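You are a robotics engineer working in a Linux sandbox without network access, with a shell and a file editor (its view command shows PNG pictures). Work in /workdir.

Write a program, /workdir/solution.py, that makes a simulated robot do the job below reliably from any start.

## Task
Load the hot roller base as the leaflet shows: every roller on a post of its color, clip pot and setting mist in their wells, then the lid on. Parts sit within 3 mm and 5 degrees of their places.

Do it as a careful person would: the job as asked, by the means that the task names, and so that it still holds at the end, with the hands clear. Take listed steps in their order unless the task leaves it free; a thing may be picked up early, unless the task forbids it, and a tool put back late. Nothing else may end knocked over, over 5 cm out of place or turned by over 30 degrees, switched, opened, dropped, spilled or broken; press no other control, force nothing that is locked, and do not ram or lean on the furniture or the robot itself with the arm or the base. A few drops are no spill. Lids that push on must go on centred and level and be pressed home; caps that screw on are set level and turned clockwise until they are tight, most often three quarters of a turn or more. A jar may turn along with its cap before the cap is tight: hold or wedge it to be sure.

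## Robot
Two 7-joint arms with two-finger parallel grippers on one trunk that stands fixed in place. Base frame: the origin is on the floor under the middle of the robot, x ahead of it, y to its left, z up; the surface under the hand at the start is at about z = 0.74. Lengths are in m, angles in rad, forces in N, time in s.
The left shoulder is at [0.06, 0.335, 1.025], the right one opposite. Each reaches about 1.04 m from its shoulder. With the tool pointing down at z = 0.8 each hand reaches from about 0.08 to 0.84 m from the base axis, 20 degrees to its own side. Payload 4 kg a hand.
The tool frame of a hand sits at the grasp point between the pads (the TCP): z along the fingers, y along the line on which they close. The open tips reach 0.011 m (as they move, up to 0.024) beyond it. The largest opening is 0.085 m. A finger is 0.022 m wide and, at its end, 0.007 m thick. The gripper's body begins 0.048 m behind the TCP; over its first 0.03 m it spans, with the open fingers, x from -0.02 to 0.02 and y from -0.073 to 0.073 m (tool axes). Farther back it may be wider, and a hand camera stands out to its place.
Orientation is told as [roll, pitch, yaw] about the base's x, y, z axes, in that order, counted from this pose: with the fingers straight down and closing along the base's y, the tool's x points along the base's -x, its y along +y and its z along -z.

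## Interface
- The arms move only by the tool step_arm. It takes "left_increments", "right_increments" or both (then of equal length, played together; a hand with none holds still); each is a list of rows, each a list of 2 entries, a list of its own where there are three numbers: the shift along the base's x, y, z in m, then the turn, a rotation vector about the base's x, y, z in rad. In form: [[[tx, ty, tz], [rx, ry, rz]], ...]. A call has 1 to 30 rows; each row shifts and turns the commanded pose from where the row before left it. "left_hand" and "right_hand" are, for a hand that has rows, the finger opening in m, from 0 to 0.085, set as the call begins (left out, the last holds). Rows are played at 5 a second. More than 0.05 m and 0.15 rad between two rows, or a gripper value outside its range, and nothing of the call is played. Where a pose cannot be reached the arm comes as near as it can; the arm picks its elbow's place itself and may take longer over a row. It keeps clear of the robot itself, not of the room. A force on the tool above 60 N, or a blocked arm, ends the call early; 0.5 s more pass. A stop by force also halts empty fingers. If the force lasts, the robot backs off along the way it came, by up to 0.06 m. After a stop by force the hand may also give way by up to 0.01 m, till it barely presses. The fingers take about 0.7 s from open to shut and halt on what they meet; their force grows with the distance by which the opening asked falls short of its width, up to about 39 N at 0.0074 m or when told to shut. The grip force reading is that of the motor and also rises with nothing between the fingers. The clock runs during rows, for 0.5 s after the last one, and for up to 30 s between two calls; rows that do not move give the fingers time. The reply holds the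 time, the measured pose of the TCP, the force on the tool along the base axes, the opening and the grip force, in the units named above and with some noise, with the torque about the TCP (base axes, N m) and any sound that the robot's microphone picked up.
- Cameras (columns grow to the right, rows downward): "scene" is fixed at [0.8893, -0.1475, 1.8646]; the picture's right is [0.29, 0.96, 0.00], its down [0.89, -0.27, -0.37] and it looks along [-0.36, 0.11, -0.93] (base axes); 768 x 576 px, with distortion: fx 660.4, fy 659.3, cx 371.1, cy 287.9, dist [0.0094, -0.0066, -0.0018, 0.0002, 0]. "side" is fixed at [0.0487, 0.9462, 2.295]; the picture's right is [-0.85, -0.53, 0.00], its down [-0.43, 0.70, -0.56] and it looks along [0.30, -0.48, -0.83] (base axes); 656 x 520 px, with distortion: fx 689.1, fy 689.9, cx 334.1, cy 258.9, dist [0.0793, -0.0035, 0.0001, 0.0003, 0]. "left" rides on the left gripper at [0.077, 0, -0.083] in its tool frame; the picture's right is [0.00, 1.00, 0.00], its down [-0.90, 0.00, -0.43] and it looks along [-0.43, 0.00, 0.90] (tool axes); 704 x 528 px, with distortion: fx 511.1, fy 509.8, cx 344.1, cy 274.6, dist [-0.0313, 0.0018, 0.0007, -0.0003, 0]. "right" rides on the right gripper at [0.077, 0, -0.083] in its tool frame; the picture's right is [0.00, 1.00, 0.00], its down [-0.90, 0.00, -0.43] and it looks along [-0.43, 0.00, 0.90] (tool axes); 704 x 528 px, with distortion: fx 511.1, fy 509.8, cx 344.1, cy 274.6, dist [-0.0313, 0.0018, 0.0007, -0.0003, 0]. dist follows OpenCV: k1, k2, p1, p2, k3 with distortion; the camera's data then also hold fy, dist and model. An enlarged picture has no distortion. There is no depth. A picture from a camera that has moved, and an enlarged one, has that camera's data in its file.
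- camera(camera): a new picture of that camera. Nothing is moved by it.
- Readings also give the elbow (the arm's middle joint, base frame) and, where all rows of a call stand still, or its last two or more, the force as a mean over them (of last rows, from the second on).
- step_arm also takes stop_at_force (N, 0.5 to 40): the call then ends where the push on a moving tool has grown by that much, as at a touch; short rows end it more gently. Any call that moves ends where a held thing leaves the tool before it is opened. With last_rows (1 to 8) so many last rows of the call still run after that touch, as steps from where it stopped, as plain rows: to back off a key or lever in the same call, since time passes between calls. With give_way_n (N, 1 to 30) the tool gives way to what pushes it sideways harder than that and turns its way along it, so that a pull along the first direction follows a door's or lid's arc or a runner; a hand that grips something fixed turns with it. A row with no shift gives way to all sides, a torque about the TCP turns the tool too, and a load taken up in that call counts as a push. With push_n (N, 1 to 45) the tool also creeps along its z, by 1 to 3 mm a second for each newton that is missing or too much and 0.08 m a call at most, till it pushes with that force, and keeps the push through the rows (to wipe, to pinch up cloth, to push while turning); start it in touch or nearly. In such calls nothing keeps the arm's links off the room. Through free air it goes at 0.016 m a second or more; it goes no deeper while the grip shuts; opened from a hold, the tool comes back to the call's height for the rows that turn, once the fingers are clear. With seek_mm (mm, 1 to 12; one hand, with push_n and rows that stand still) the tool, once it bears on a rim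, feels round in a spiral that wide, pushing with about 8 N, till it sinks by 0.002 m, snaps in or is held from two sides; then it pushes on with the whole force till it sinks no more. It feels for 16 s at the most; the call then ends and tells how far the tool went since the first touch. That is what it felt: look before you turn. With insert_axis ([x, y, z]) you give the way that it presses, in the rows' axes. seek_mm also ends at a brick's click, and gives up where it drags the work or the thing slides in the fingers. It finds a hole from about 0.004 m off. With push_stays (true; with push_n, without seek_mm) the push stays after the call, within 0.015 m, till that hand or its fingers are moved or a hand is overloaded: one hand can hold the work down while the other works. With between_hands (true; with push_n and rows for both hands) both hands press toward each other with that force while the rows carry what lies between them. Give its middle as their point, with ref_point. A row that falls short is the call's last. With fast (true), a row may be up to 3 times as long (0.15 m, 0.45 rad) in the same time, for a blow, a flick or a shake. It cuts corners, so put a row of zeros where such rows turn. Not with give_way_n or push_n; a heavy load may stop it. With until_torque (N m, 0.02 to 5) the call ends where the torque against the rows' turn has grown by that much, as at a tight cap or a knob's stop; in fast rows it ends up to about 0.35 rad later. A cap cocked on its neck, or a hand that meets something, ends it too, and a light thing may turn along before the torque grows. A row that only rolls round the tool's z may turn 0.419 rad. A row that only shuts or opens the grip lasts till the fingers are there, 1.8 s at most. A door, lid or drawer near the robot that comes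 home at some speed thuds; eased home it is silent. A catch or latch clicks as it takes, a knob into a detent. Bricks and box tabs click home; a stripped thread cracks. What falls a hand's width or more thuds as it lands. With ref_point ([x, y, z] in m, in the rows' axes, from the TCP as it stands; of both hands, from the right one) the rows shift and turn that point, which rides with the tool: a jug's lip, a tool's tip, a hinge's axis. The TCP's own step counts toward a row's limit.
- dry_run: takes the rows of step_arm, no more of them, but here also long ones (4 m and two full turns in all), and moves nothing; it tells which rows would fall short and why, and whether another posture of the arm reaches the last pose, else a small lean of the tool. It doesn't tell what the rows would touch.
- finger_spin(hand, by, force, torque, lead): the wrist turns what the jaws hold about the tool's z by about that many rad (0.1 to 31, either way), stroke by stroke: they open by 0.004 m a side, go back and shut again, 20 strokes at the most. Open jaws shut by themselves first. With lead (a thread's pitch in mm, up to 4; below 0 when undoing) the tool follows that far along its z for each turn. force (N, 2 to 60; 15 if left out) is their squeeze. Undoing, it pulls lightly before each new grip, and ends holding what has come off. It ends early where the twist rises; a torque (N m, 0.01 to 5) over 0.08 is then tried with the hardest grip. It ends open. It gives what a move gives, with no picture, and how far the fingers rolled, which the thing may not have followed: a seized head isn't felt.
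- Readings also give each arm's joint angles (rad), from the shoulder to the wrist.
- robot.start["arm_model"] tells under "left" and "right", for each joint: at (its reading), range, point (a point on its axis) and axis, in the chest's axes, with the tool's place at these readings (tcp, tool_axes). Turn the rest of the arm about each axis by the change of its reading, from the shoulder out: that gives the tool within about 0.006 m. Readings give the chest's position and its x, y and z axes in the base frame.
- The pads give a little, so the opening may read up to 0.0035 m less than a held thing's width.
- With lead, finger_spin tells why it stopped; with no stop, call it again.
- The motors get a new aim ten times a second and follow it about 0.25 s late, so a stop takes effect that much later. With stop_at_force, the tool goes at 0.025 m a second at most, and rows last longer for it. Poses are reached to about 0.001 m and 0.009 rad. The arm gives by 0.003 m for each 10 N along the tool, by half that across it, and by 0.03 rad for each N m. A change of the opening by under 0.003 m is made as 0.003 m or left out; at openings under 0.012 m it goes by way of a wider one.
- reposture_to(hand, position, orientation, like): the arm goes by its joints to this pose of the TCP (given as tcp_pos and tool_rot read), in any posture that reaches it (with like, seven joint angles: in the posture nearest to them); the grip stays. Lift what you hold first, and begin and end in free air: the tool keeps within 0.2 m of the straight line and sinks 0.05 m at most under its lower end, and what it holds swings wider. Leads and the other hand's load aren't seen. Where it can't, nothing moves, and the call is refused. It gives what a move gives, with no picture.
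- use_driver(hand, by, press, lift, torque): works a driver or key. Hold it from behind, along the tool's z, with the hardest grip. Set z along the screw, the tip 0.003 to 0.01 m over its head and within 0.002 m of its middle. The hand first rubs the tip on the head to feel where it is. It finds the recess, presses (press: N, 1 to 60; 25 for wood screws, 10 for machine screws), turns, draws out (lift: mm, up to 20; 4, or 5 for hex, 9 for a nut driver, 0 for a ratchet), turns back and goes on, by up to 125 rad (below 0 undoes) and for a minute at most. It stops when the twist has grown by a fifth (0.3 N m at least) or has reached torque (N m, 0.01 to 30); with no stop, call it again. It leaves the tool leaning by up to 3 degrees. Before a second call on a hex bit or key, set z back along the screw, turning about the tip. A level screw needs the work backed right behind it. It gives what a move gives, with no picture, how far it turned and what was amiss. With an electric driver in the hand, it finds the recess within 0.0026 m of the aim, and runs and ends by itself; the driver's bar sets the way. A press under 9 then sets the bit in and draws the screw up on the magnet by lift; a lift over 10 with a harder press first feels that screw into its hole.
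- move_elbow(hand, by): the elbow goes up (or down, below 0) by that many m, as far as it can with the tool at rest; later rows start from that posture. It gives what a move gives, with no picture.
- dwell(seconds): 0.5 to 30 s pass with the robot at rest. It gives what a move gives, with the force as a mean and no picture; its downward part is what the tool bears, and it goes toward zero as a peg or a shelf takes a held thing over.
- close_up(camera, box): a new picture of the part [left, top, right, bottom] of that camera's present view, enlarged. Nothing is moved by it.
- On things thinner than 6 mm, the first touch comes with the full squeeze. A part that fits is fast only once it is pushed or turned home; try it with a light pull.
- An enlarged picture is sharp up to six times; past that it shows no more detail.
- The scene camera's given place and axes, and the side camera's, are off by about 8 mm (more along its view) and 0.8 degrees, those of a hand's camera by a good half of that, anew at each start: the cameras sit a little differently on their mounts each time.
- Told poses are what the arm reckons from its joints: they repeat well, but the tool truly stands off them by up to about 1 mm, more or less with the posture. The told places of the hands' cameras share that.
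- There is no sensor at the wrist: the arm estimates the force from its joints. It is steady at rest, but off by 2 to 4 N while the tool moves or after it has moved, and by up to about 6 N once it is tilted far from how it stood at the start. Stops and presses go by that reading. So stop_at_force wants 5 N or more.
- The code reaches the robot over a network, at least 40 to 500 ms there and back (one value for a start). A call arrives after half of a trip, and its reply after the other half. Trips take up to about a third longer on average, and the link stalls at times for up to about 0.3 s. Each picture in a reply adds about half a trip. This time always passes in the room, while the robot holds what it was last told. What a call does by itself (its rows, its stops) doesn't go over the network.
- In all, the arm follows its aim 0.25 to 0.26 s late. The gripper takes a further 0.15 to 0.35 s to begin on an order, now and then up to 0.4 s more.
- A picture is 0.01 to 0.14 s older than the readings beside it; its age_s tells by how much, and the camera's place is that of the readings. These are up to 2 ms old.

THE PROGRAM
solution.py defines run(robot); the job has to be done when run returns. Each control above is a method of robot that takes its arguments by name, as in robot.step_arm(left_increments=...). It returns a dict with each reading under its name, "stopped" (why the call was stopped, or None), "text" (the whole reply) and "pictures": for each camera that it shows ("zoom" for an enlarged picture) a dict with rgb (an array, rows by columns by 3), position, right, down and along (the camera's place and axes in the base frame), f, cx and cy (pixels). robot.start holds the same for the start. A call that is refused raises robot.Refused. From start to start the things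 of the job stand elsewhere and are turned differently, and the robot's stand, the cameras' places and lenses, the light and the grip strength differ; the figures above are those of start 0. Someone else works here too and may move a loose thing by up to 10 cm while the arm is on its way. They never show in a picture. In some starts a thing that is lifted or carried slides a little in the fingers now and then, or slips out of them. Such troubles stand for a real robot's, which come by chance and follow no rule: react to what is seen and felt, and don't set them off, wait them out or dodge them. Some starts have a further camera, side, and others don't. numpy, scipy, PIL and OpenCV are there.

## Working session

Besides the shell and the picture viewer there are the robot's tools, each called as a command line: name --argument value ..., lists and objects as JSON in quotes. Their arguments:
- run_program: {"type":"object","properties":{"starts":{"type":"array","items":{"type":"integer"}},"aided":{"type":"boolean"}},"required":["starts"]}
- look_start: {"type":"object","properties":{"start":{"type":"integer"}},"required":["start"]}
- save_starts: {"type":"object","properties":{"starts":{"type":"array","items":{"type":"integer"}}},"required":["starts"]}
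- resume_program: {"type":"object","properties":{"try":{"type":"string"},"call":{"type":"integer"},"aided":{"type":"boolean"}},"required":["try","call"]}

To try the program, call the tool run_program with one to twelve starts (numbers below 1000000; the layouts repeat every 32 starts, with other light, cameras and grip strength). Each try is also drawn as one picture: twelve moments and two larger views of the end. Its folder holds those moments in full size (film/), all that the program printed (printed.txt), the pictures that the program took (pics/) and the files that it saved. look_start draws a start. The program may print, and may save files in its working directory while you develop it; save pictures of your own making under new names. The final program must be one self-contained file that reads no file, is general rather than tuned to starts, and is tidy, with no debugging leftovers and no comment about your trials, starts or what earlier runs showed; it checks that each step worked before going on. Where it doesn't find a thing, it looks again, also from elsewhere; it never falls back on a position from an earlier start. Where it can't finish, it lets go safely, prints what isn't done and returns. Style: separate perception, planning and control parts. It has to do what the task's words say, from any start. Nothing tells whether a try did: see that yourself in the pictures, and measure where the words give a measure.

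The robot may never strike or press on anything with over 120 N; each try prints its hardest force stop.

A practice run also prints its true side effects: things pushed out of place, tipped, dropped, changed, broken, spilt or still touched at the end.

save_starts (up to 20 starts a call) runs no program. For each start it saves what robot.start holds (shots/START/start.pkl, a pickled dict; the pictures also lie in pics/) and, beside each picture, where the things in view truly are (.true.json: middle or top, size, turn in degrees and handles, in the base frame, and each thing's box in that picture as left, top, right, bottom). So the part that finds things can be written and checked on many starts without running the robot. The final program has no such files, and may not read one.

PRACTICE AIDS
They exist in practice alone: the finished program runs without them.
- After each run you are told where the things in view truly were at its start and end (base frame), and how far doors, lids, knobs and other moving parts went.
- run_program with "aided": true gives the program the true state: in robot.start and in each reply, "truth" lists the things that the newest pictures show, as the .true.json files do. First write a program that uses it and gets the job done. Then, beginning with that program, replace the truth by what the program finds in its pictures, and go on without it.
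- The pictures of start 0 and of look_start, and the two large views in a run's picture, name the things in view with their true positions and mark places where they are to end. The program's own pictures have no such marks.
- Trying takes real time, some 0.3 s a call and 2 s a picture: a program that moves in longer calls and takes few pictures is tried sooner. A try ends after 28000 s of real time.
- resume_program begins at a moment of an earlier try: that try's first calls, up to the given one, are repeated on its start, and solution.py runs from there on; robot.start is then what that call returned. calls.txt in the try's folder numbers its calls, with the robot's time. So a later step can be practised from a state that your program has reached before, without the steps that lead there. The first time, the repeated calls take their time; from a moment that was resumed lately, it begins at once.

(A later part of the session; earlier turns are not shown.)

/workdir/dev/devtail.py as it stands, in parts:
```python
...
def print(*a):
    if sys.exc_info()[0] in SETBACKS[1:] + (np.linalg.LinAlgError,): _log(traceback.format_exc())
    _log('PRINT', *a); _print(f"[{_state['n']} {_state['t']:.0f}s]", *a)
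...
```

```bash
cd /workdir; cat > dev/n9.py <<'EOF'
import re,glob,numpy as np
rows=[]
for f in sorted(glob.glob('/workdir/runs/*/log.txt')):
    run=f.split('/')[-2]
    if run<'015': continue
    for l in open(f):
        m=re.match(r'\[\s*(\d+)\s+[\d.]+\] (l|r|reposture_to l|reposture_to r)\w* .*?\(([-\d. ]+)\)(?: f \(.*?\) gap [\d.]+)? j \((.*?)\)',l)
        if not m: continue
        j=np.array(m[4].split(),float); p=re.findall(r'\(([-\d. ]+)\)',l)[0 if 'repo' in m[2] else 1]
        e=np.array([0.06+0.4208*np.sin(j[1])*np.cos(j[0]),0.335-0.4208*np.sin(j[1])*np.sin(j[0]),1.025+0.4208*np.cos(j[1])])
        rows.append((np.hypot(e[0],e[1]),run,m[1],m[2][-1],e.round(2),j,p,'leant' in l))
d=np.array([r[0] for r in rows]); print(len(d),np.percentile(d,[0,.01,.1,1,5]).round(3),'leant',[(r[1],r[2]) for r in rows if r[7]])
seen={}
for r in sorted(rows,key=lambda r:r[0]):
    if seen.get(r[1],0)<2 and len(seen)<16: seen[r[1]]=seen.get(r[1],0)+1; print('%.3f'%r[0],*r[1:7])
EOF
python3 dev/n9.py; head -50 dev/r2.py; cat dev/drophook.py; head -40 dev/p1.py
```

```text
16042 [0.019 0.041 0.084 0.142 0.214] leant []
0.019 018_start97 206 l [0.02 0.01 1.29] [ 1.7  0.9  1.4  1.8 -0.6  1.  -0.7] 455.0 48.8 926.2
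0.041 017_start77 278 l [0.02 0.04 1.32] [ 1.7  0.8  1.   2.  -1.7 -0.4  0.6] 558.0 53.2 999.9
0.041 017_start77 285 l [0.02 0.04 1.32] [ 1.7  0.8  1.   2.  -1.7 -0.5  0.6] 558.9 53.5 1000.6
0.053 015_start43 1167 l [ 0.05 -0.02  1.25] [ 1.6  1.   0.7  2.3  0.9  0.8 -2.8] 385.1 256.0 899.4
0.061 018_start96 156 l [0.05 0.03 1.32] [ 1.6  0.8  1.1  1.6 -0.5  0.9 -0.7] 467.7 -51.1 923.2
0.071 015_start43 1168 l [0.03 0.07 1.35] [ 1.7  0.7  0.7  2.3  1.   1.1 -2.6] 385.1 255.6 999.8
0.083 015_start32 30 l [0.05 0.06 1.35] [ 1.6  0.7  0.6  1.5  0.5  1.  -1.7] 428.5 -77.0 965.3
0.083 017_start71 30 l [0.05 0.06 1.35] [ 1.6  0.7  0.7  1.5  0.4  1.  -1.7] 444.2 -65.2 965.4
0.083 018_start106 30 l [0.05 0.06 1.35] [ 1.6  0.7  0.6  1.6  0.5  1.  -1.8] 435.8 -35.9 966.1
0.083 020_start130 30 l [0.05 0.06 1.35] [ 1.6  0.7  0.5  1.6  0.6  1.  -1.8] 408.1 -79.7 964.7
0.084 018_start96 159 l [0.08 0.01 1.29] [ 1.5  0.9  1.1  1.5 -0.5  0.8 -0.7] 516.5 -39.2 894.4
0.084 018_start97 209 l [0.08 0.01 1.29] [ 1.5  0.9  1.3  1.8 -0.7  0.9 -0.6] 499.5 72.3 897.6
0.084 032_start99 346 l [0.08 0.01 1.29] [ 1.5  0.9  1.4  1.7 -0.5  1.1 -1.1] 465.0 119.1 912.9
0.084 032_start99 348 l [0.08 0.01 1.29] [ 1.5  0.9  1.4  1.7 -0.5  1.1 -1.1] 465.1 119.2 920.6
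0.088 017_start78 28 l [0.08 0.03 1.32] [ 1.5  0.8  0.8  1.4  0.3  1.  -1.5] 526.2 -53.3 964.3
0.088 018_start111 95 r [0.08 0.03 1.32] [ 1.5  0.8  0.4  1.2  0.5  1.1 -1.6] 421.9 196.2 960.6
0.088 020_start142 30 l [0.08 0.03 1.32] [ 1.5  0.8  0.7  1.4  0.3  1.  -1.6] 514.0 -43.0 965.1
0.102 017_start76 30 l [0.08 0.06 1.35] [ 1.5  0.7  0.8  1.5  0.4  0.9 -1.7] 485.2 -21.2 965.2
0.102 018_start103 30 l [0.08 0.06 1.35] [ 1.5  0.7  0.4  1.5  0.6  1.  -1.9] 441.4 -68.4 965.9
0.102 020_start131 41 l [0.08 0.06 1.35] [ 1.5  0.7  0.9  1.6  0.3  0.9 -1.7] 503.1 60.6 964.3
0.102 020_start161 30 l [0.08 0.06 1.35] [ 1.5  0.7  0.7  1.6  0.5  1.  -1.8] 469.0 -1.7 965.7
from r1 import *
from multiprocessing import Pool
R=[Reach(np.array([0.06,s*0.335,1.025])) for s in (1,-1)]
def tray_of(sc):
    P=np.array([t.pose.p for t in sc.things if abs(t.pose.p[2]-t.kind.height-0.744)<0.002])
    c=(P.min(0)+P.max(0))[:2]/2
    return c
def case(i):
    rng=np.random.default_rng(i); s=i%16; sc=scene_of(s); tc=tray_of(sc); nk=rng.integers(0,14); k=SLOTS[nk].kind
    sc.clutter=np.array([[x,y*g,0.81,0.006] for x in np.arange(tc[0]-0.13,tc[0]+0.15,0.01) for g,y0 in ((1,tc[1]+0.17),(-1,0.56)) for y in np.arange(y0,y0+0.1,0.012)])
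    for sl in SLOTS[:nk]:
        sc.filled.add(sc.next_slot(sl.kind)); L=sc.loose(sl.kind); sc.things.remove(L[rng.integers(len(L))])
    L=sc.loose(k); t=L[rng.integers(len(L))]; sc.things.remove(t); seat=sc.base.apply(sc.next_slot(k).seat)
    u=0 if rng.random()<0.6 else rng.random()*1.1
    for _ in range(3000):
        a=rng.uniform(0,7); down=rng.random()<0.05; ax=-UP if down else np.array([np.cos(a),np.sin(a),0])
        m=t.pose.p+u*(seat-t.pose.p)+rng.normal(size=3)*0.04; m[2]=sc.floor(m)+(k.height/2 if down else k.radius)
        th=Thing(k,Pose.along(m+ax*k.height/2,ax))
        pts=np.vstack([th.pose.apply(column(k.radius,-z,-z)) for z in np.linspace(0,k.height,7)]); pts[:,2]=np.maximum(pts[:,2],sc.floor(m)+0.003)
        if Obstacles(sc).clearance(pts)>0 and m[0]<sc.back+0.03: break
    else: return None
    sc.things.append(th)
    bare=[np.array([x,y,0.744]) for x in np.arange(0.36,0.66,0.01) for y in np.arange(-0.25,0.6,0.01) if abs(max(abs(x-tc[0]),abs(y-tc[1]))-0.135)>0.04]
    return sc,th,bare
def work(i):
    c=case(i)
    if c is None: return 'none'
    sc,th,bare=c; k=th.kind; t0=time.time(); txt=f"{i} {k.name[:5]} {'B' if sc.on_base(th.middle) else 'T'} {th.middle[:2].round(2)} {th.pose.axis.round(1)}:"; res=''
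    for step in range(8):
        got=None
        spots=choose_spots(R,sc,k,bare)
        for least in (-0.001,):
            for reach in R:
                p=plan_rescue(reach,sc,th,spots,[],least)
                if p: got=(reach,th,p); break
        if not got:
            for reach in R:
                p=plan_rescue(reach,replace(sc,things=[th]),th,spots,[],-0.001)
                if p: break
            if p:
                pts=p.tool.apply(hand_points(p.width+ROOM_TO_TAKE))
                b=min((o for o in sc.things if o is not th),key=lambda o:Obstacles(replace(sc,things=[o])).clearance(pts))
                for reach in R:
                    p=plan_rescue(reach,sc,b,[x for x in spots if np.linalg.norm(x-th.middle)>0.12],[],-0.001)
                    if p: got=(reach,b,p); spots=[x for x in spots if np.linalg.norm(x-th.middle)>0.12]; res+='n'; break
        if not got:
            for reach in R:
                p=plan_rescue(reach,sc,th,spots,[],-0.004)
                if p: got=(reach,th,p); res+='t'; break
        if not got: return txt+f' FAIL {res} spots {len(spots)} {time.time()-t0:.0f}s'

# ---- development: drop parts on purpose ----
_insert = Job.insert
_dropped = set()
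def _drop_insert(job, slot):
    arm, scene, kind = job.arm, job.scene, slot.kind
    rng = _state.setdefault('rng', np.random.default_rng(int(abs(arm.robot.start['left_joint angles'][1]) * 1e5) + SEED))
    key = SLOTS.index(slot)
    if key not in _dropped:
        _dropped.add(key)
        if rng.random() < (0.95 if kind.cap else P_DROP):
            a, b = arm.pose.p, scene.base.apply(slot.seat)
            u = rng.choice([0, rng.random(), 1], p=[0.3, 0.35, 0.35])
            p = a + u * (b - a) + rng.normal(size=3) * 0.015
            h, t, r = tool_angles(arm.pose.R)
            job.go(arm.reach.nearest(Pose([p[0], p[1], a[2]], tool_axes(h + rng.normal() * 0.3, t + rng.uniform(-0.3, 0.4), rng.uniform(-0.25, 0.25)))))
            arm.release(arm.gripped + 0.006)
            _log('DROP', kind.name, _f(arm.pose.p))
            raise Setback('DROPPED')
    return _insert(job, slot)
Job.insert = _drop_insert
SEED, P_DROP = 0, 0.3
from lib import *
np.set_printoptions(suppress=True,precision=2,linewidth=200)
L=Reach(np.array([.06,.335,1.025])); R=Reach(np.array([.06,-.335,1.025]))
for s in range(16):
    T=truth(s); sc=Scene(); t0=time.time()
    for t in T:
        if 'base' in t['name']: sc.base=Pose.level([*t['centre'][:2],0.786],deg(t['yaw']))
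        elif 'lid' in t['name']: sc.lid=Pose.level([*t['centre'][:2],0.848],deg(t['yaw']))
        else: sc.things.append(Thing([k for k in KINDS if k.name[:4]==t['name'][:4]][0],Pose([*t['centre'][:2],t['foot_top_z'][1]])))
    o=[]
    for k in KINDS:
        while sc.open_slots(k):
            slot=max(sc.open_slots(k),key=lambda sl:sc.base.apply(sl.mouth)[0])
            P=[(t,plan_fetch(L,sc,t,slot)) for t in sc.loose(k)]; P=[p for p in P if p[1]]
            if P:
                t,p=max(P,key=lambda p:p[1].merit); sc.things.remove(t); o.append(f"{p.clearance*1000:.0f}/{np.degrees(tool_angles(p.tool.R)[1]):.0f}")
            else: o.append('NONE')
            sc.filled.add(slot)
    pl=plan_lid(R,sc)
    print(s,*o,'lid',pl and np.degrees(tool_angles(pl[0].R)[:2]),[len(set(map(id,plan_calibration(r,sc.base.p)))) for r in (L,R)],f'{time.time()-t0:.1f}s')
```

```bash
cd /workdir; ls; wc -l src/*.py; md5sum solution.py /tmp/solution_v5.py; cat build.sh
```

```text
build.sh
dev
pics
runs
shots
solution.py
src
start0
   313 src/a_model.py
   855 src/b_perception.py
   463 src/c_planning.py
   159 src/d_control.py
   621 src/e_job.py
  2411 total
f78ebee48aa9933c459961a20b464e12  solution.py
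f78ebee48aa9933c459961a20b464e12  /tmp/solution_v5.py
#!/bin/bash
cd /workdir
case "$1" in
  dev) cat src/[a-e]_*.py dev/devtail.py > solution.py;;
  "") cat src/[a-e]_*.py > solution.py;;
  *) cat src/[a-e]_*.py dev/devtail.py dev/$1hook.py > solution.py;;
esac
python3 -c "import ast,sys; ast.parse(open('solution.py').read()); print(len(open('solution.py').readlines()),'lines')"
[ -z "$1" ] && python3 dev/unused.py solution.py; true
```

```bash
cd /workdir; cat src/d_control.py
```

```text
# ======================================================================================
# Control
# ======================================================================================

TOOL_AT_ZERO = np.diag([-1.0, 1.0, -1.0])
SHOULDER_ON_CHEST = {"left": [0.06, 0.335, 0.0], "right": [0.06, -0.335, 0.0]}
STILL_ROW = [[0.0, 0.0, 0.0], [0.0, 0.0, 0.0]]
ROWS_PER_CALL = 30
SQUEEZE = 0.007
ARM_GIVE = 0.0003


class Setback(Exception):
    """A step went wrong in a way that another try may mend."""


class OutOfReach(Setback):
    """The arm came to rest short of a pose."""


class Stuck(Exception):
    """The job cannot go on."""


class Arm:
    """One arm with its gripper and its camera."""

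    def __init__(self, robot, side):
        self.robot, self.side = robot, side
        chest = Pose(robot.start["chest position"], np.array(robot.start["chest axes"]).T)
        self.reach = Reach(chest.apply(SHOULDER_ON_CHEST[side]))
        self.mount, self.gains = np.zeros(6), np.ones(3, np.float32)
        self.trim = Pose([0, 0, 0])     # from the tool as read to the tool as the pictures place it
        self.gripped = None             # width of what the fingers hold
        self._read(robot.start)

    def _read(self, reply):
        def reading(name):
            return np.array(reply[f"{self.side}_{name}"], float)

        axes = Rotation.from_euler("xyz", reading("tool_rot")).as_matrix() @ TOOL_AT_ZERO
        self.as_read = Pose(reading("tcp_pos"), axes)
        self.pose = self.as_read @ self.trim
        self.force, self.gap = reading("force"), float(reading("finger_gap"))
        self.joints = reading("joint angles")

    @property
    def wound_up(self):
        """Whether the arm has wandered so far from its best posture that a joint may come to its end."""
        return (abs(self.joints[2]) > 1.5
                or self.reach.is_plain(self.pose) and (abs(self.joints[4]) > 2.2 or abs(self.joints[6]) > 2.8))

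    def _play(self, poses, rest=1, opening=None, force=None):
        """Go through poses a row apart and rest. Returns why the robot stopped early, if it did."""
        rows = [[(b.p - a.p).tolist(), Rotation.from_matrix(b.R @ a.R.T).as_rotvec().tolist()]
                for a, b in zip([self.pose] + poses, poses)] + [STILL_ROW] * rest
        options = {} if force is None else {"stop_at_force": force}
        if opening is not None:
            options[f"{self.side}_hand"] = float(np.clip(opening, 0, FULL_OPENING))
        for first in range(0, len(rows), ROWS_PER_CALL):
            try:
                reply = self.robot.step_arm(**{f"{self.side}_increments": rows[first:first + ROWS_PER_CALL]}, **options)
            except self.robot.Refused as refusal:
                raise Setback(f"a move was refused: {refusal}") from None
            self._read(reply)
            self._check_grip(reply["stopped"] or "")
            if reply["stopped"]:
                return reply["stopped"]
        return None

    def _check_grip(self, stopped):
        if self.gripped is not None and ("left the tool" in stopped or self.gap < self.gripped - 0.0045):
            self.gripped = None
            raise Setback("it slipped out of the fingers")

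    def _check_arrival(self, goal, stopped):
        if stopped:
            raise Setback(f"the {self.side} arm was stopped: {stopped}")
        if np.linalg.norm(self.pose.p - goal.p) > 0.012 or self.pose.angle_to(goal) > 0.08:
            raise OutOfReach(f"the {self.side} arm fell short of a pose")

    def move(self, goal, opening=None, step=ROW_SHIFT):
        """Go straight to a pose through free air."""
        self._check_arrival(goal, self._play(self.reach.path(self.pose, goal, step), opening=opening))

    def swing_to(self, goal):
        """Go by the joints to a pose high in free air, if need be by way of a plain one. The elbow ends up."""
        middle = (self.pose.p + goal.p) / 2
        plain = self.reach.nearest(Pose(middle, tool_axes(self.reach.bearing(middle), PLUMB_TILT)))
        if not (self._reposture(goal) or self._reposture(plain) and self._reposture(goal)):
            self.move(goal)

    def _reposture(self, goal):
        """Returns whether the robot found a way."""
        try:
            reply = self.robot.reposture_to(
                hand=self.side, position=goal.p.tolist(), like=self.reach.posture(goal).tolist(),
                orientation=Rotation.from_matrix(goal.R @ TOOL_AT_ZERO).as_euler("xyz").tolist())
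        except self.robot.Refused:
            return False
        self._read(reply)
        self._check_grip(reply["stopped"] or "")
        self._check_arrival(goal, reply["stopped"])
        return True

    def settle(self, goal, shift=0.0005, angle=0.007):
        """Go to a pose and trim what is left of the error."""
        for _ in range(3):
            self.move(goal, step=0.02)
            if np.linalg.norm(self.pose.p - goal.p) < shift and self.pose.angle_to(goal) < angle:
                return

    def rise(self, height, step=ROW_SHIFT):
        if self.pose.p[2] < height - 0.003:
            self.move(self.reach.nearest(self.pose.at_height(height), 0.01), step=step)

    def travel(self, goal, height, opening=None):
        """Go up to this height, across, and down to the goal."""
        self.rise(height)
        above = self.reach.nearest(goal.at_height(max(height, goal.p[2])), 0.01)
        self.move(above, opening)
        if np.linalg.norm(above.p - goal.p) > 0.001:
            self.move(goal, step=0.025)

    def feel_to(self, goal, force):
        """Go slowly toward a pose until something pushes back. Returns whether it did."""
        touched = self._play(self.reach.path(self.pose, goal, 0.005), rest=0, force=force) is not None
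        if not touched:
            self._check_arrival(goal, None)
        return touched

    def ease_off(self):
        """Take the push off what the hand has been pressed onto."""
        self._play([self.pose.shifted(UP * (0.0008 + ARM_GIVE * np.clip(self.force[2], 0, 15)))])

    def grip(self, width):
        """Shut the fingers on a thing of this width."""
        self._play([], rest=5, opening=width - SQUEEZE)
        if not -0.004 < self.gap - width < 0.003:
            self.release(width + ROOM_TO_TAKE)
            raise Setback("the fingers did not close on it")
        self.gripped = width

    def release(self, opening):
        self.gripped = None
        for _ in range(3):
            self._play([], rest=4, opening=opening)
            if self.gap > min(opening, FULL_OPENING) - 0.003:
                return

    def look(self):
        view = self.view_of(self.robot.camera(camera=self.side)["pictures"][self.side])
        self.trim, self.pose = self.as_read.inverse() @ view.tool, view.tool
        return view

    def view_of(self, picture):
        return View(picture, self.mount, self.gains, self.gap)
```

```bash
cd /workdir; cat src/c_planning.py
```

```text
# ======================================================================================
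# Planning
# ======================================================================================

UPPER_ARM, FOREARM, WRIST_BACK = 0.4208, 0.3143, 0.3095
WRIST_RANGE = (0.30, 0.712)                 # from the shoulder
WRIST_AHEAD, WRIST_ACROSS = 0.11, 0.62      # of the shoulder
WRIST_ENDS = np.array([2.85, 1.97, 2.9])
HEADING_RANGE = deg(115)
TILT_RANGE = deg([-35, 78])
PLUMB_TILT = deg(25)        # the hand's camera then looks straight down
ROW_SHIFT, ROW_TURN = 0.04, 0.13
ROOM_TO_TAKE, ROOM_TO_LEAVE = 0.013, 0.008
AMPLE_CLEARANCE = 0.007
TALLEST = DECK_HEIGHT + LARGE.height
HEADROOM = 0.022
SWING_HEIGHT = 0.26         # over the table, for moves by the joints, whose way is only roughly known
APPROACH = 0.03


class Reach:
    """Which tool poses an arm can take, and how it gets from one to the next."""

    def __init__(self, shoulder):
        self.shoulder = shoulder
        self.side = np.sign(shoulder[1])

    def bearing(self, point):
        return np.arctan2(point[1] - self.shoulder[1], point[0] - self.shoulder[0])

    def headings(self, point, step=deg(5)):
        return self.bearing(point) + np.arange(-HEADING_RANGE, HEADING_RANGE + step / 2, step)

    def angles(self, tool):
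        """Heading, tilt and roll, with the heading within half a turn of the arm's own direction."""
        heading, tilt, roll = tool_angles(tool.R)
        return np.array([wrap(heading, self.bearing(tool.p)), tilt, roll])

    def twist(self, tool):
        return abs(self.angles(tool)[0] - self.bearing(tool.p))

    def wrist(self, tool):
        return tool.p - WRIST_BACK * tool.axis - self.shoulder

    def posture(self, tool):
        """The joint angles that take the tool to a pose with the elbow up and the wrist least twisted."""
        x, y, z = self.wrist(tool)
        square = x * x + y * y + z * z - UPPER_ARM ** 2 - FOREARM ** 2
        bend = np.arccos(np.clip(square / (2 * UPPER_ARM * FOREARM), -1, 1))
        slope = np.arctan2(np.hypot(x, y), z) - np.arctan2(np.sin(bend), UPPER_ARM / FOREARM + np.cos(bend))
        bearing = np.arctan2(y, x)
        hand = turn([0, -slope - bend, 0]) @ turn(-UP * bearing) @ tool.R * [-1, -1, 1]
        roll, spin = np.arctan2(hand[1, 2], hand[0, 2]), np.arctan2(hand[2, 1], -hand[2, 0])
        flex = np.arccos(np.clip(hand[2, 2], -1, 1))
        if abs(roll) + abs(spin) > np.pi:
            roll, flex, spin = wrap(roll + np.pi), -flex, wrap(spin + np.pi)
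        return np.array([-self.side * bearing, slope, 0.0, bend, self.side * roll, flex, self.side * spin])

    def allows(self, tool, lift=0.0):
        """Whether the arm reaches a pose, and the one this much higher, clear of the trunk and the other arm."""
        for pose in (tool, tool.shifted(UP * lift)):
            wrist = self.wrist(pose)
            if (not WRIST_RANGE[0] <= np.linalg.norm(wrist) <= WRIST_RANGE[1] or wrist[0] < WRIST_AHEAD
                    or self.side * wrist[1] < -WRIST_ACROSS or np.any(np.abs(self.posture(pose)[4:]) > WRIST_ENDS)):
                return False
        return True

    def strain(self, tool):
        """How near a pose takes the arm to its limits: 0 with every joint mid-way, 1 at a limit."""
        stretch = np.interp(np.linalg.norm(self.wrist(tool)), WRIST_RANGE, [-1, 1])
        return max(abs(stretch), *np.abs(self.posture(tool)[4:]) / WRIST_ENDS)

    def nearest(self, tool, slack=0.0):
        """The pose itself, or the nearest one at its height that the arm reaches."""
        wrist = self.wrist(tool)
        length = np.clip(np.linalg.norm(wrist), WRIST_RANGE[0] - slack, WRIST_RANGE[1] + slack)
        level = wrist * [1, 1, 0]
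        return tool.shifted(unit(level) * np.sqrt(max(length ** 2 - wrist[2] ** 2, 0.01)) - level)

    def over(self, tool, height):
        """A pose at this height over a pose, leaning back no more than the wrist can bend up there."""
        heading, tilt, roll = tool_angles(tool.R)
        for lean in np.arange(tilt, max(tilt, PLUMB_TILT) + 0.01, deg(5)):
            pose = self.nearest(Pose([*tool.p[:2], height], tool_axes(heading, lean, roll)))
            if self.posture(pose)[5] < WRIST_ENDS[1] - 0.05:
                break
        return pose

    def is_plain(self, tool):
        """Whether a pose is one of those between which straight moves keep the joints off their ends."""
        return self.twist(tool) < HEADING_RANGE + 0.1 and deg(-2) < self.angles(tool)[1] < deg(48)

    def goes_straight(self, start, goal):
        return (self.is_plain(start) and self.is_plain(goal)
                and abs(self.angles(goal)[0] - self.angles(start)[0]) < deg(170))

    def path(self, start, goal, step=ROW_SHIFT):
        """Poses a row apart along the straight way to the goal, bent where that is out of reach."""
        angles = tool_angles(start.R)
        change = wrap(tool_angles(goal.R) - angles)
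        count = int(max(1, np.ceil(np.linalg.norm(goal.p - start.p) / step),
                        np.ceil(np.linalg.norm(change) / ROW_TURN)))
        while True:
            line = [Pose(start.p + share * (goal.p - start.p), tool_axes(*(angles + share * change)))
                    for share in np.arange(1, count) / count]
            poses = [self.nearest(pose, 0.01) for pose in line] + [goal]
            if count > 200 or all(np.linalg.norm(a.p - b.p) < 0.048 and a.angle_to(b) < 0.145
                                  for a, b in zip([start] + poses, poses)):
                return poses
            count += 1 + count // 5


# ---- looking --------------------------------------------------------------------------

def looking_at(target, distance, heading, tilt):
    axes = tool_axes(heading, tilt)
    return Pose(target - axes @ CAMERA_IN_TOOL.apply([0, 0, distance]), axes)


def plan_look(reach, target, distance, heading=None):
    """A pose from which the camera sees the target, from as straight above as the arm reaches."""
    heading = reach.bearing(target) if heading is None else heading
    poses = [looking_at(target, distance, heading, tilt) for tilt in deg([25, 32, 18, 39, 46])]
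    return next((pose for pose in poses if reach.allows(pose)), reach.nearest(poses[-1]))


def plan_calibration(reach, target, count=5):
    """Poses that look at the target from directions as unlike as the arm reaches."""
    poses = [looking_at(target, 0.31, reach.bearing(target) + heading, tilt)
             for heading in deg([-60, -40, -20, 0, 20, 40, 60]) for tilt in deg([5, 15, 25, 35, 45, 55, 65])]
    poses = [pose for pose in poses if reach.allows(pose) and pose.p[2] > target[2] + 0.13]
    least_tilt = min(reach.angles(pose)[1] for pose in poses)
    poses = [pose for pose in poses if reach.angles(pose)[1] < least_tilt + deg(45)]
    chosen = [min(poses, key=lambda pose: reach.angles(pose)[0] + 3 * reach.angles(pose)[1])]
    while len(chosen) < count:
        chosen.append(max(poses, key=lambda pose: min(pose.angle_to(other) for other in chosen)))
    return sorted(chosen, key=lambda pose: reach.angles(pose)[0])


def plan_views(reach, scene, target, distance, count=3):
    """Poses that look at the target from places as far apart as the arm reaches."""
    poses = [looking_at(target, distance + farther, reach.bearing(target) + heading, tilt)
             for heading in deg([0, -30, 30, -60, 60, -90, 90]) for tilt in deg([-8, 5, 25, 42, 57])
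             for farther in (0, 0.04)]
    poses = [pose for pose in poses if reach.allows(pose) and pose.p[0] < scene.back
             and pose.p[2] > scene.table + TALLEST + HEADROOM + 0.03]
    if len(poses) < count:
        return []
    eyes = np.array([unit(pose.apply(CAMERA_IN_TOOL.p) - target) for pose in poses])
    apart = np.linalg.norm(eyes[:, None] - eyes, axis=-1)
    chosen = list(np.unravel_index(apart.argmax(), apart.shape))
    while len(chosen) < count:
        chosen.append(apart[chosen].min(0).argmax())
    return sorted((poses[index] for index in chosen), key=lambda pose: reach.angles(pose)[0])


def plan_room_views(reach, table):
    """Poses that look back at the near side of the table."""
    return [reach.nearest(looking_at(np.array([0.41, reach.side * y, table]), 0.44, 0.0, deg(10))) for y in (0.36, 0.0)]


def search_places(reach, level):
    """Points that together cover the table as far as an arm sees it, its own side first."""
    return [np.array([x, reach.side * y, level]) for x, y in
            ((0.54, 0.36), (0.74, 0.33), (0.60, 0.10), (0.62, 0.58), (0.40, 0.15), (0.42, 0.55),
             (0.80, 0.10), (0.52, -0.10))]


def parking(reach, table):
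    place = np.array([0.46, reach.side * 0.60, table + SWING_HEIGHT])
    return Pose(place, tool_axes(reach.bearing(place), PLUMB_TILT))


# ---- room for the hand ----------------------------------------------------------------

def box_points(low, high, spacing=0.009):
    axes = [np.linspace(a, b, 2 + int((b - a) / spacing)) for a, b in zip(low, high)]
    grid = np.stack(np.meshgrid(*axes), -1).reshape(-1, 3)
    return grid[np.any(np.isclose(grid, low) | np.isclose(grid, high), 1)]


PALM_POINTS = np.vstack([box_points((-0.02, -0.04, -0.075), (0.02, 0.04, -0.048)),
                         box_points((-0.056, -0.04, -0.125), (0.06, 0.04, -0.074), 0.014),
                         box_points((0.06, -0.025, -0.125), (0.102, 0.025, -0.070), 0.014),
                         *(column(0.056, z, z - 0.02) for z in np.arange(-0.14, -0.35, -0.04))])


@lru_cache
def hand_points(opening):
    slabs = finger_slabs(opening)
    layers = np.vstack([np.linspace(a, b, 1 + int((a[3] - b[3]) / 0.006), endpoint=False)
                        for a, b in zip(slabs, slabs[1:])] + [slabs[-1:]])
    fingers = [[share * half, side * y, z] for half, inner, outer, z in layers
               for share in (-1, -0.35, 0.35, 1) for y in (inner, outer) for side in (1, -1)]
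    return np.vstack([fingers, PALM_POINTS])


class Obstacles:
    """All that stands on the table, as upright columns and blocks."""

    def __init__(self, scene, without=None):
        columns = scene.base_columns()
        if isinstance(without, Slot):
            columns = columns[np.linalg.norm(columns[:, :2] - scene.base.apply(without.mouth)[:2], axis=1) > 0.01]
        self.columns = np.vstack([columns, scene.loose_columns(without), scene.clutter])
        self.blocks = [(scene.base, DECK_HALF), (scene.base.shifted(-UP * DECK_STEP), BASE_HALF)]
        if scene.lid is not None:
            self.blocks += [(scene.lid, HANDLE_HALF), (scene.lid.shifted(-UP * HANDLE_HEIGHT), LID_HALF)]
        self.table = scene.table

    def clearance(self, points, enough=0.02):
        """How far these points stay from everything, when they come straight down."""
        points = points[points[:, 2] < self.table + TALLEST + enough]
        if len(points) == 0:
            return enough
        low, high = points.min(0) - 0.03 - enough, points.max(0) + 0.03 + enough
        columns = self.columns[np.all((self.columns[:, :2] > low[:2]) & (self.columns[:, :2] < high[:2]), 1)]
        aside = np.hypot(points[:, :1] - columns[:, 0], points[:, 1:2] - columns[:, 1]) - columns[:, 3]
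        gaps = [np.maximum(aside, points[:, 2:] - columns[:, 2]).min(initial=enough)]
        for pose, half in self.blocks:
            local = pose.local(points)
            gaps.append(np.maximum((np.abs(local[:, :2]) - half).max(1), local[:, 2]).min())
        return min(gaps)


# ---- taking and placing round parts ---------------------------------------------------

@dataclass
class Plan:
    tool: Pose
    clearance: float
    merit: float
    width: float = None     # of what the fingers close on


def usual_hold(kind, tilt):
    """An upright part in the frame of a tool that holds it at this tilt."""
    return Pose(-UP * kind.grip, tool_axes(0, tilt)).inverse()


def standing_tilt(hold):
    """The tool's tilt at which a held part is upright."""
    return np.arctan2(hold.axis[0], -hold.axis[2])


def upright_tool(hold, top, heading):
    """The tool pose that stands a held part upright with its top at this point."""
    axes = tool_axes(heading, standing_tilt(hold), -np.arcsin(hold.axis[1]))
    return Pose(top - axes @ hold.p, axes)


def carrying_height(table, kind):
    """Where the top of a carried part has to be for its foot to pass over everything."""
    return table + TALLEST + HEADROOM + kind.height


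def plan_upright(reach, obstacles, kind, hold, top, room, avoid):
    """The best heading at which to take or leave an upright part; None if none is in reach.

    Headings like those of the tool poses to avoid count for less.
    """
    points = hand_points(2 * kind.radius + room)
    lift = carrying_height(obstacles.table, kind) - top[2]
    avoid = [tool_angles(tool.R)[0] for tool in avoid if np.linalg.norm((tool.p - top)[:2]) < 0.025]
    plans = []
    for heading in reach.headings(top):
        tool = upright_tool(hold, top, heading)
        if reach.allows(tool, lift):
            clearance = obstacles.clearance(tool.apply(points))
            tried = sum(abs(wrap(heading - other)) < deg(30) for other in avoid)
            worth = min(clearance, min(clearance, AMPLE_CLEARANCE) * 0.6 ** tried)
            plans.append(Plan(tool, clearance, worth - 0.0012 * abs(heading - reach.bearing(top))))
    return max(plans, key=lambda plan: plan.merit, default=None)


def plan_fetch(reach, scene, thing, slot, avoid=()):
    """How to take an upright part so that it can also be put into the slot."""
    kind, seat, plans = thing.kind, scene.base.apply(slot.seat), []
    around_thing, around_slot = Obstacles(scene, thing), Obstacles(scene, slot)
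    for tilt in deg([25, 18, 32, 10, 38, 2, 44]):
        hold = usual_hold(kind, tilt)
        take = plan_upright(reach, around_thing, kind, hold, thing.pose.p, ROOM_TO_TAKE, avoid)
        leave = take and plan_upright(reach, around_slot, kind, hold, seat, ROOM_TO_LEAVE, avoid)
        if leave:
            plans.append(Plan(take.tool, min(take.clearance, leave.clearance),
                              min(take.merit, leave.merit) - 0.005 * abs(tilt - PLUMB_TILT)))
            if plans[-1].clearance > 0.7 * AMPLE_CLEARANCE and not avoid:
                break
    return max(plans, key=lambda plan: plan.merit, default=None)


# ---- standing a fallen part up again --------------------------------------------------

def can_tilt(tilt):
    return TILT_RANGE[0] - 0.02 < tilt < TILT_RANGE[1]


def can_stand(hold):
    """Whether the hand can stand a part up without taking a new grip."""
    return abs(hold.axis[1]) < 0.5 and can_tilt(standing_tilt(hold))


def way_out(tool):
    """The steepest way up that leaves a part midway between the open pads."""
    return unit(UP - tool.R[2, 1] * tool.R[:, 1])


def grasps_of(thing, floor):
    """Tool poses that close across a part or on its ends, each with the width and the length of contact."""
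    kind, pose = thing.kind, thing.pose
    ways = [(closing, 2 * kind.radius, np.linspace(kind.cap + 0.01, kind.height - 0.012, 3))
            for closing in spokes(32) @ pose.R.T]
    ways += [(side * pose.axis, kind.height, [kind.height / 2]) for side in (1, -1)]
    core = pose.apply(-np.outer(np.arange(kind.cap + 0.002, kind.height - 0.001, 0.002), UP))
    for closing, width, depths in ways:
        if abs(closing[2]) > np.sin(deg(24)):
            continue
        tip, points = finger_reach(width), hand_points(width + 0.004)
        for tilt in deg(np.arange(-35, 66, 5)):
            axes = tool_axes(np.arctan2(closing[0], -closing[1]), tilt, -np.arcsin(closing[2]))
            lowest = (points @ axes[2]).min()
            for depth in depths:
                tool = Pose(pose.apply(-UP * depth) - (tip - 0.012) * axes[:, 2], axes)
                tool = tool.shifted(way_out(tool) * max(floor + 0.002 - tool.p[2] - lowest, 0) / way_out(tool)[2])
                x, _, z = tool.local(core).T
                contact = 0.002 * np.sum((np.abs(x) < 0.011) & (z < tip - 0.003) & (z > tip - 0.035))
                if contact > 0.011 and tool.local(part_hull(kind, pose))[:, 2].min() > -0.044:
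                    yield tool, width, contact


def set_down_poses(reach, load, spots):
    """Tool poses that put a load on one of the spots: upright if the grip allows it, else lying."""
    hold, upright = load.hold, can_stand(load.hold)
    if abs(hold.axis[1]) > 0.5:
        tilts, hand = [PLUMB_TILT, 0.0], hand_points(FULL_OPENING)
    else:
        tilts = [tilt for tilt in wrap(standing_tilt(hold) - deg([0] if upright else [90, -90])) if can_tilt(tilt)]
        hand = hand_points(2 * load.kind.radius + ROOM_TO_TAKE)
    for tilt, heading in product(tilts, deg(np.arange(0, 360, 12))):
        tool = upright_tool(hold, np.zeros(3), heading) if upright else Pose([0, 0, 0], tool_axes(heading, tilt))
        hull = load.hull(tool)
        drop = max(hull[:, 2].min() - tool.apply(hand)[:, 2].min(), 0)
        if drop <= (0 if upright else 0.012):
            tool = tool.shifted([*-hull.mean(0)[:2], drop - hull[:, 2].min()])
            for placed in (tool.shifted(spot) for spot in spots):
                if reach.allows(placed, 0.16):
                    yield placed, np.vstack([placed.apply(hand), load.hull(placed)])


def next_grasps(kind, pose):
    """About how the hand takes a lying part in order to stand it up, should it turn a little meanwhile."""
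    heading = np.arctan2(pose.axis[1], pose.axis[0])
    return [Pose(pose.apply(-UP * kind.height / 3) + UP * 0.01, tool_axes(heading + more, deg(-25)))
            for more in deg([0, -15, 15])]


def plan_set_down(reach, scene, load, spots):
    """How to put a part on one of the spots: upright, or else lying so that the next grip can stand it up."""
    obstacles, kind = Obstacles(scene), load.kind
    options = sorted(set_down_poses(reach, load, spots), key=lambda option: reach.strain(option[0]))
    plans = []
    for tool, points in options:
        if not can_stand(load.hold):
            grasps = next_grasps(kind, tool @ load.hold)
            if not all(reach.allows(grasp, 0.16) for grasp in grasps):
                continue
            points = np.vstack([points, grasps[0].apply(hand_points(2 * kind.radius + ROOM_TO_TAKE))])
        clearance = obstacles.clearance(points)
        if clearance > 0.004 and scene.before_leaflet(points):
            plans.append(Plan(tool, clearance, clearance))
            if clearance > 0.015:
                break
    return max(plans, key=lambda plan: plan.merit, default=None)


def choose_spots(reaches, scene, kind, bare, count=20):
    """Of the bare spots, a spread of those that have room round them and from which a part can go on to the base."""
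    obstacles, slot = Obstacles(scene), scene.next_slot(kind)
    rooms = [(obstacles.clearance(spot[None], 0.1), spot) for spot in bare
             if 0.39 < spot[0] < scene.back - 0.05 and abs(spot[1]) < 0.52]
    spread, spots = [], []
    for room, spot in sorted(rooms, key=lambda item: -item[0]):
        if room > 0.04 and len(spots) < count and all(np.linalg.norm(spot - other) > 0.04 for other in spread):
            spread.append(spot)
            standing = Thing(kind, Pose(spot + UP * kind.height))
            if slot is None or any(plan_fetch(reach, replace(scene, things=[]), standing, slot) for reach in reaches):
                spots.append(spot)
    return spots


def plan_rescue(reach, scene, thing, spots, avoid, least_clearance):
    """How to take a fallen part so that it can be put down on one of the spots; None if there is no way."""
    obstacles, floor, plans = Obstacles(scene, thing), scene.floor(thing.middle), []
    rear = part_hull(thing.kind, thing.pose)[:, 0].max() + 0.01
    for tool, width, contact in grasps_of(thing, floor):
        points = tool.apply(hand_points(width + ROOM_TO_LEAVE))
        if not (reach.allows(tool, 0.16) and scene.before_leaflet(points, rear)):
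            continue
        points[:, 2] = np.maximum(points[:, 2], floor + AMPLE_CLEARANCE)
        clearance = min(obstacles.clearance(points + way_out(tool) * back) for back in (0, APPROACH))
        hold = tool.inverse() @ thing.pose
        _, tilt, roll = tool_angles(tool.R)
        effort = abs(tilt) + 2 * abs(roll) + (abs(standing_tilt(hold)) * 1.2 if can_stand(hold) else 3.0)
        tried = sum(tool.angle_to(other) < deg(20) and np.linalg.norm(tool.p - other.p) < 0.012 for other in avoid)
        merit = min(clearance, AMPLE_CLEARANCE) + 0.1 * min(contact, 0.022) - 0.003 * effort - 0.005 * tried
        plans.append(Plan(tool, clearance, merit - 0.02 * hold.p @ hold.axis, width))
    failed = []
    for plan in sorted((plan for plan in plans if plan.clearance > least_clearance), key=lambda plan: -plan.merit):
        load = Load(thing.kind, plan.tool.inverse() @ thing.pose, thing.pose)
        if not any(load.hold.axis @ axis > np.cos(deg(8)) for axis in failed):
            if plan_set_down(reach, scene.without(thing), load, spots):
                return plan
            failed.append(load.hold.axis)
    return None


# ---- the lid --------------------------------------------------------------------------

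def lid_places(base):
    """The lid fits either way round."""
    return [base @ LID_ON_BASE @ Pose.level([0, 0, 0], yaw) for yaw in (0, np.pi)]


def lid_lift(table, lid):
    return table + TALLEST + HEADROOM + LID_HEIGHT - lid.p[2]


def lid_grip(quarter_turns, tilt):
    """A tool on the lid's handle, in the lid's frame, and the handle's width between its pads."""
    axes = tool_axes(quarter_turns * np.pi / 2, tilt)
    width = 2 * HANDLE_HALF[1 - quarter_turns % 2]
    tip = finger_reach(width)
    depth = tip * np.cos(tilt) + 0.011 * abs(np.sin(tilt))
    return Pose(-(tip - 0.008) * axes[:, 2] * [1, 1, 0] + UP * (depth - HANDLE_HEIGHT + 0.002), axes), width


def plan_lid_place(reach, scene, grip):
    """Of the lid's places, the one that this grip reaches best, or None."""
    places = [place for place in lid_places(scene.base) if reach.twist(place @ grip) <= HEADING_RANGE
              and reach.allows(place @ grip, lid_lift(scene.table, place))]
    return min(places, key=lambda place: reach.twist(place @ grip), default=None)


def plan_lid(reach, scene):
    """A grip that reaches the lid both where it is and on the base, with its width, or None."""
    options = []
    for quarter_turns in range(4):
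        for tilt in deg(np.arange(-15, 50, 5)):
            grip, width = lid_grip(quarter_turns, tilt)
            tool = scene.lid @ grip
            if (reach.twist(tool) <= HEADING_RANGE and reach.allows(tool, lid_lift(scene.table, scene.lid))
                    and plan_lid_place(reach, scene, grip)):
                cost = abs(tilt - deg(20)) + 0.6 * (quarter_turns % 2) + 0.1 * reach.twist(tool)
                options.append((cost, grip, width))
    return min(options, key=lambda option: option[0])[1:] if options else None


def lid_is_home(base, lid, leeway):
    local = (base @ LID_ON_BASE).inverse() @ lid
    return (np.linalg.norm(local.p[:2]) < leeway and local.p[2] < 0.004
            and abs(wrap(local.yaw, 0, np.pi)) < deg(2) and local.lean < deg(2.5))
```

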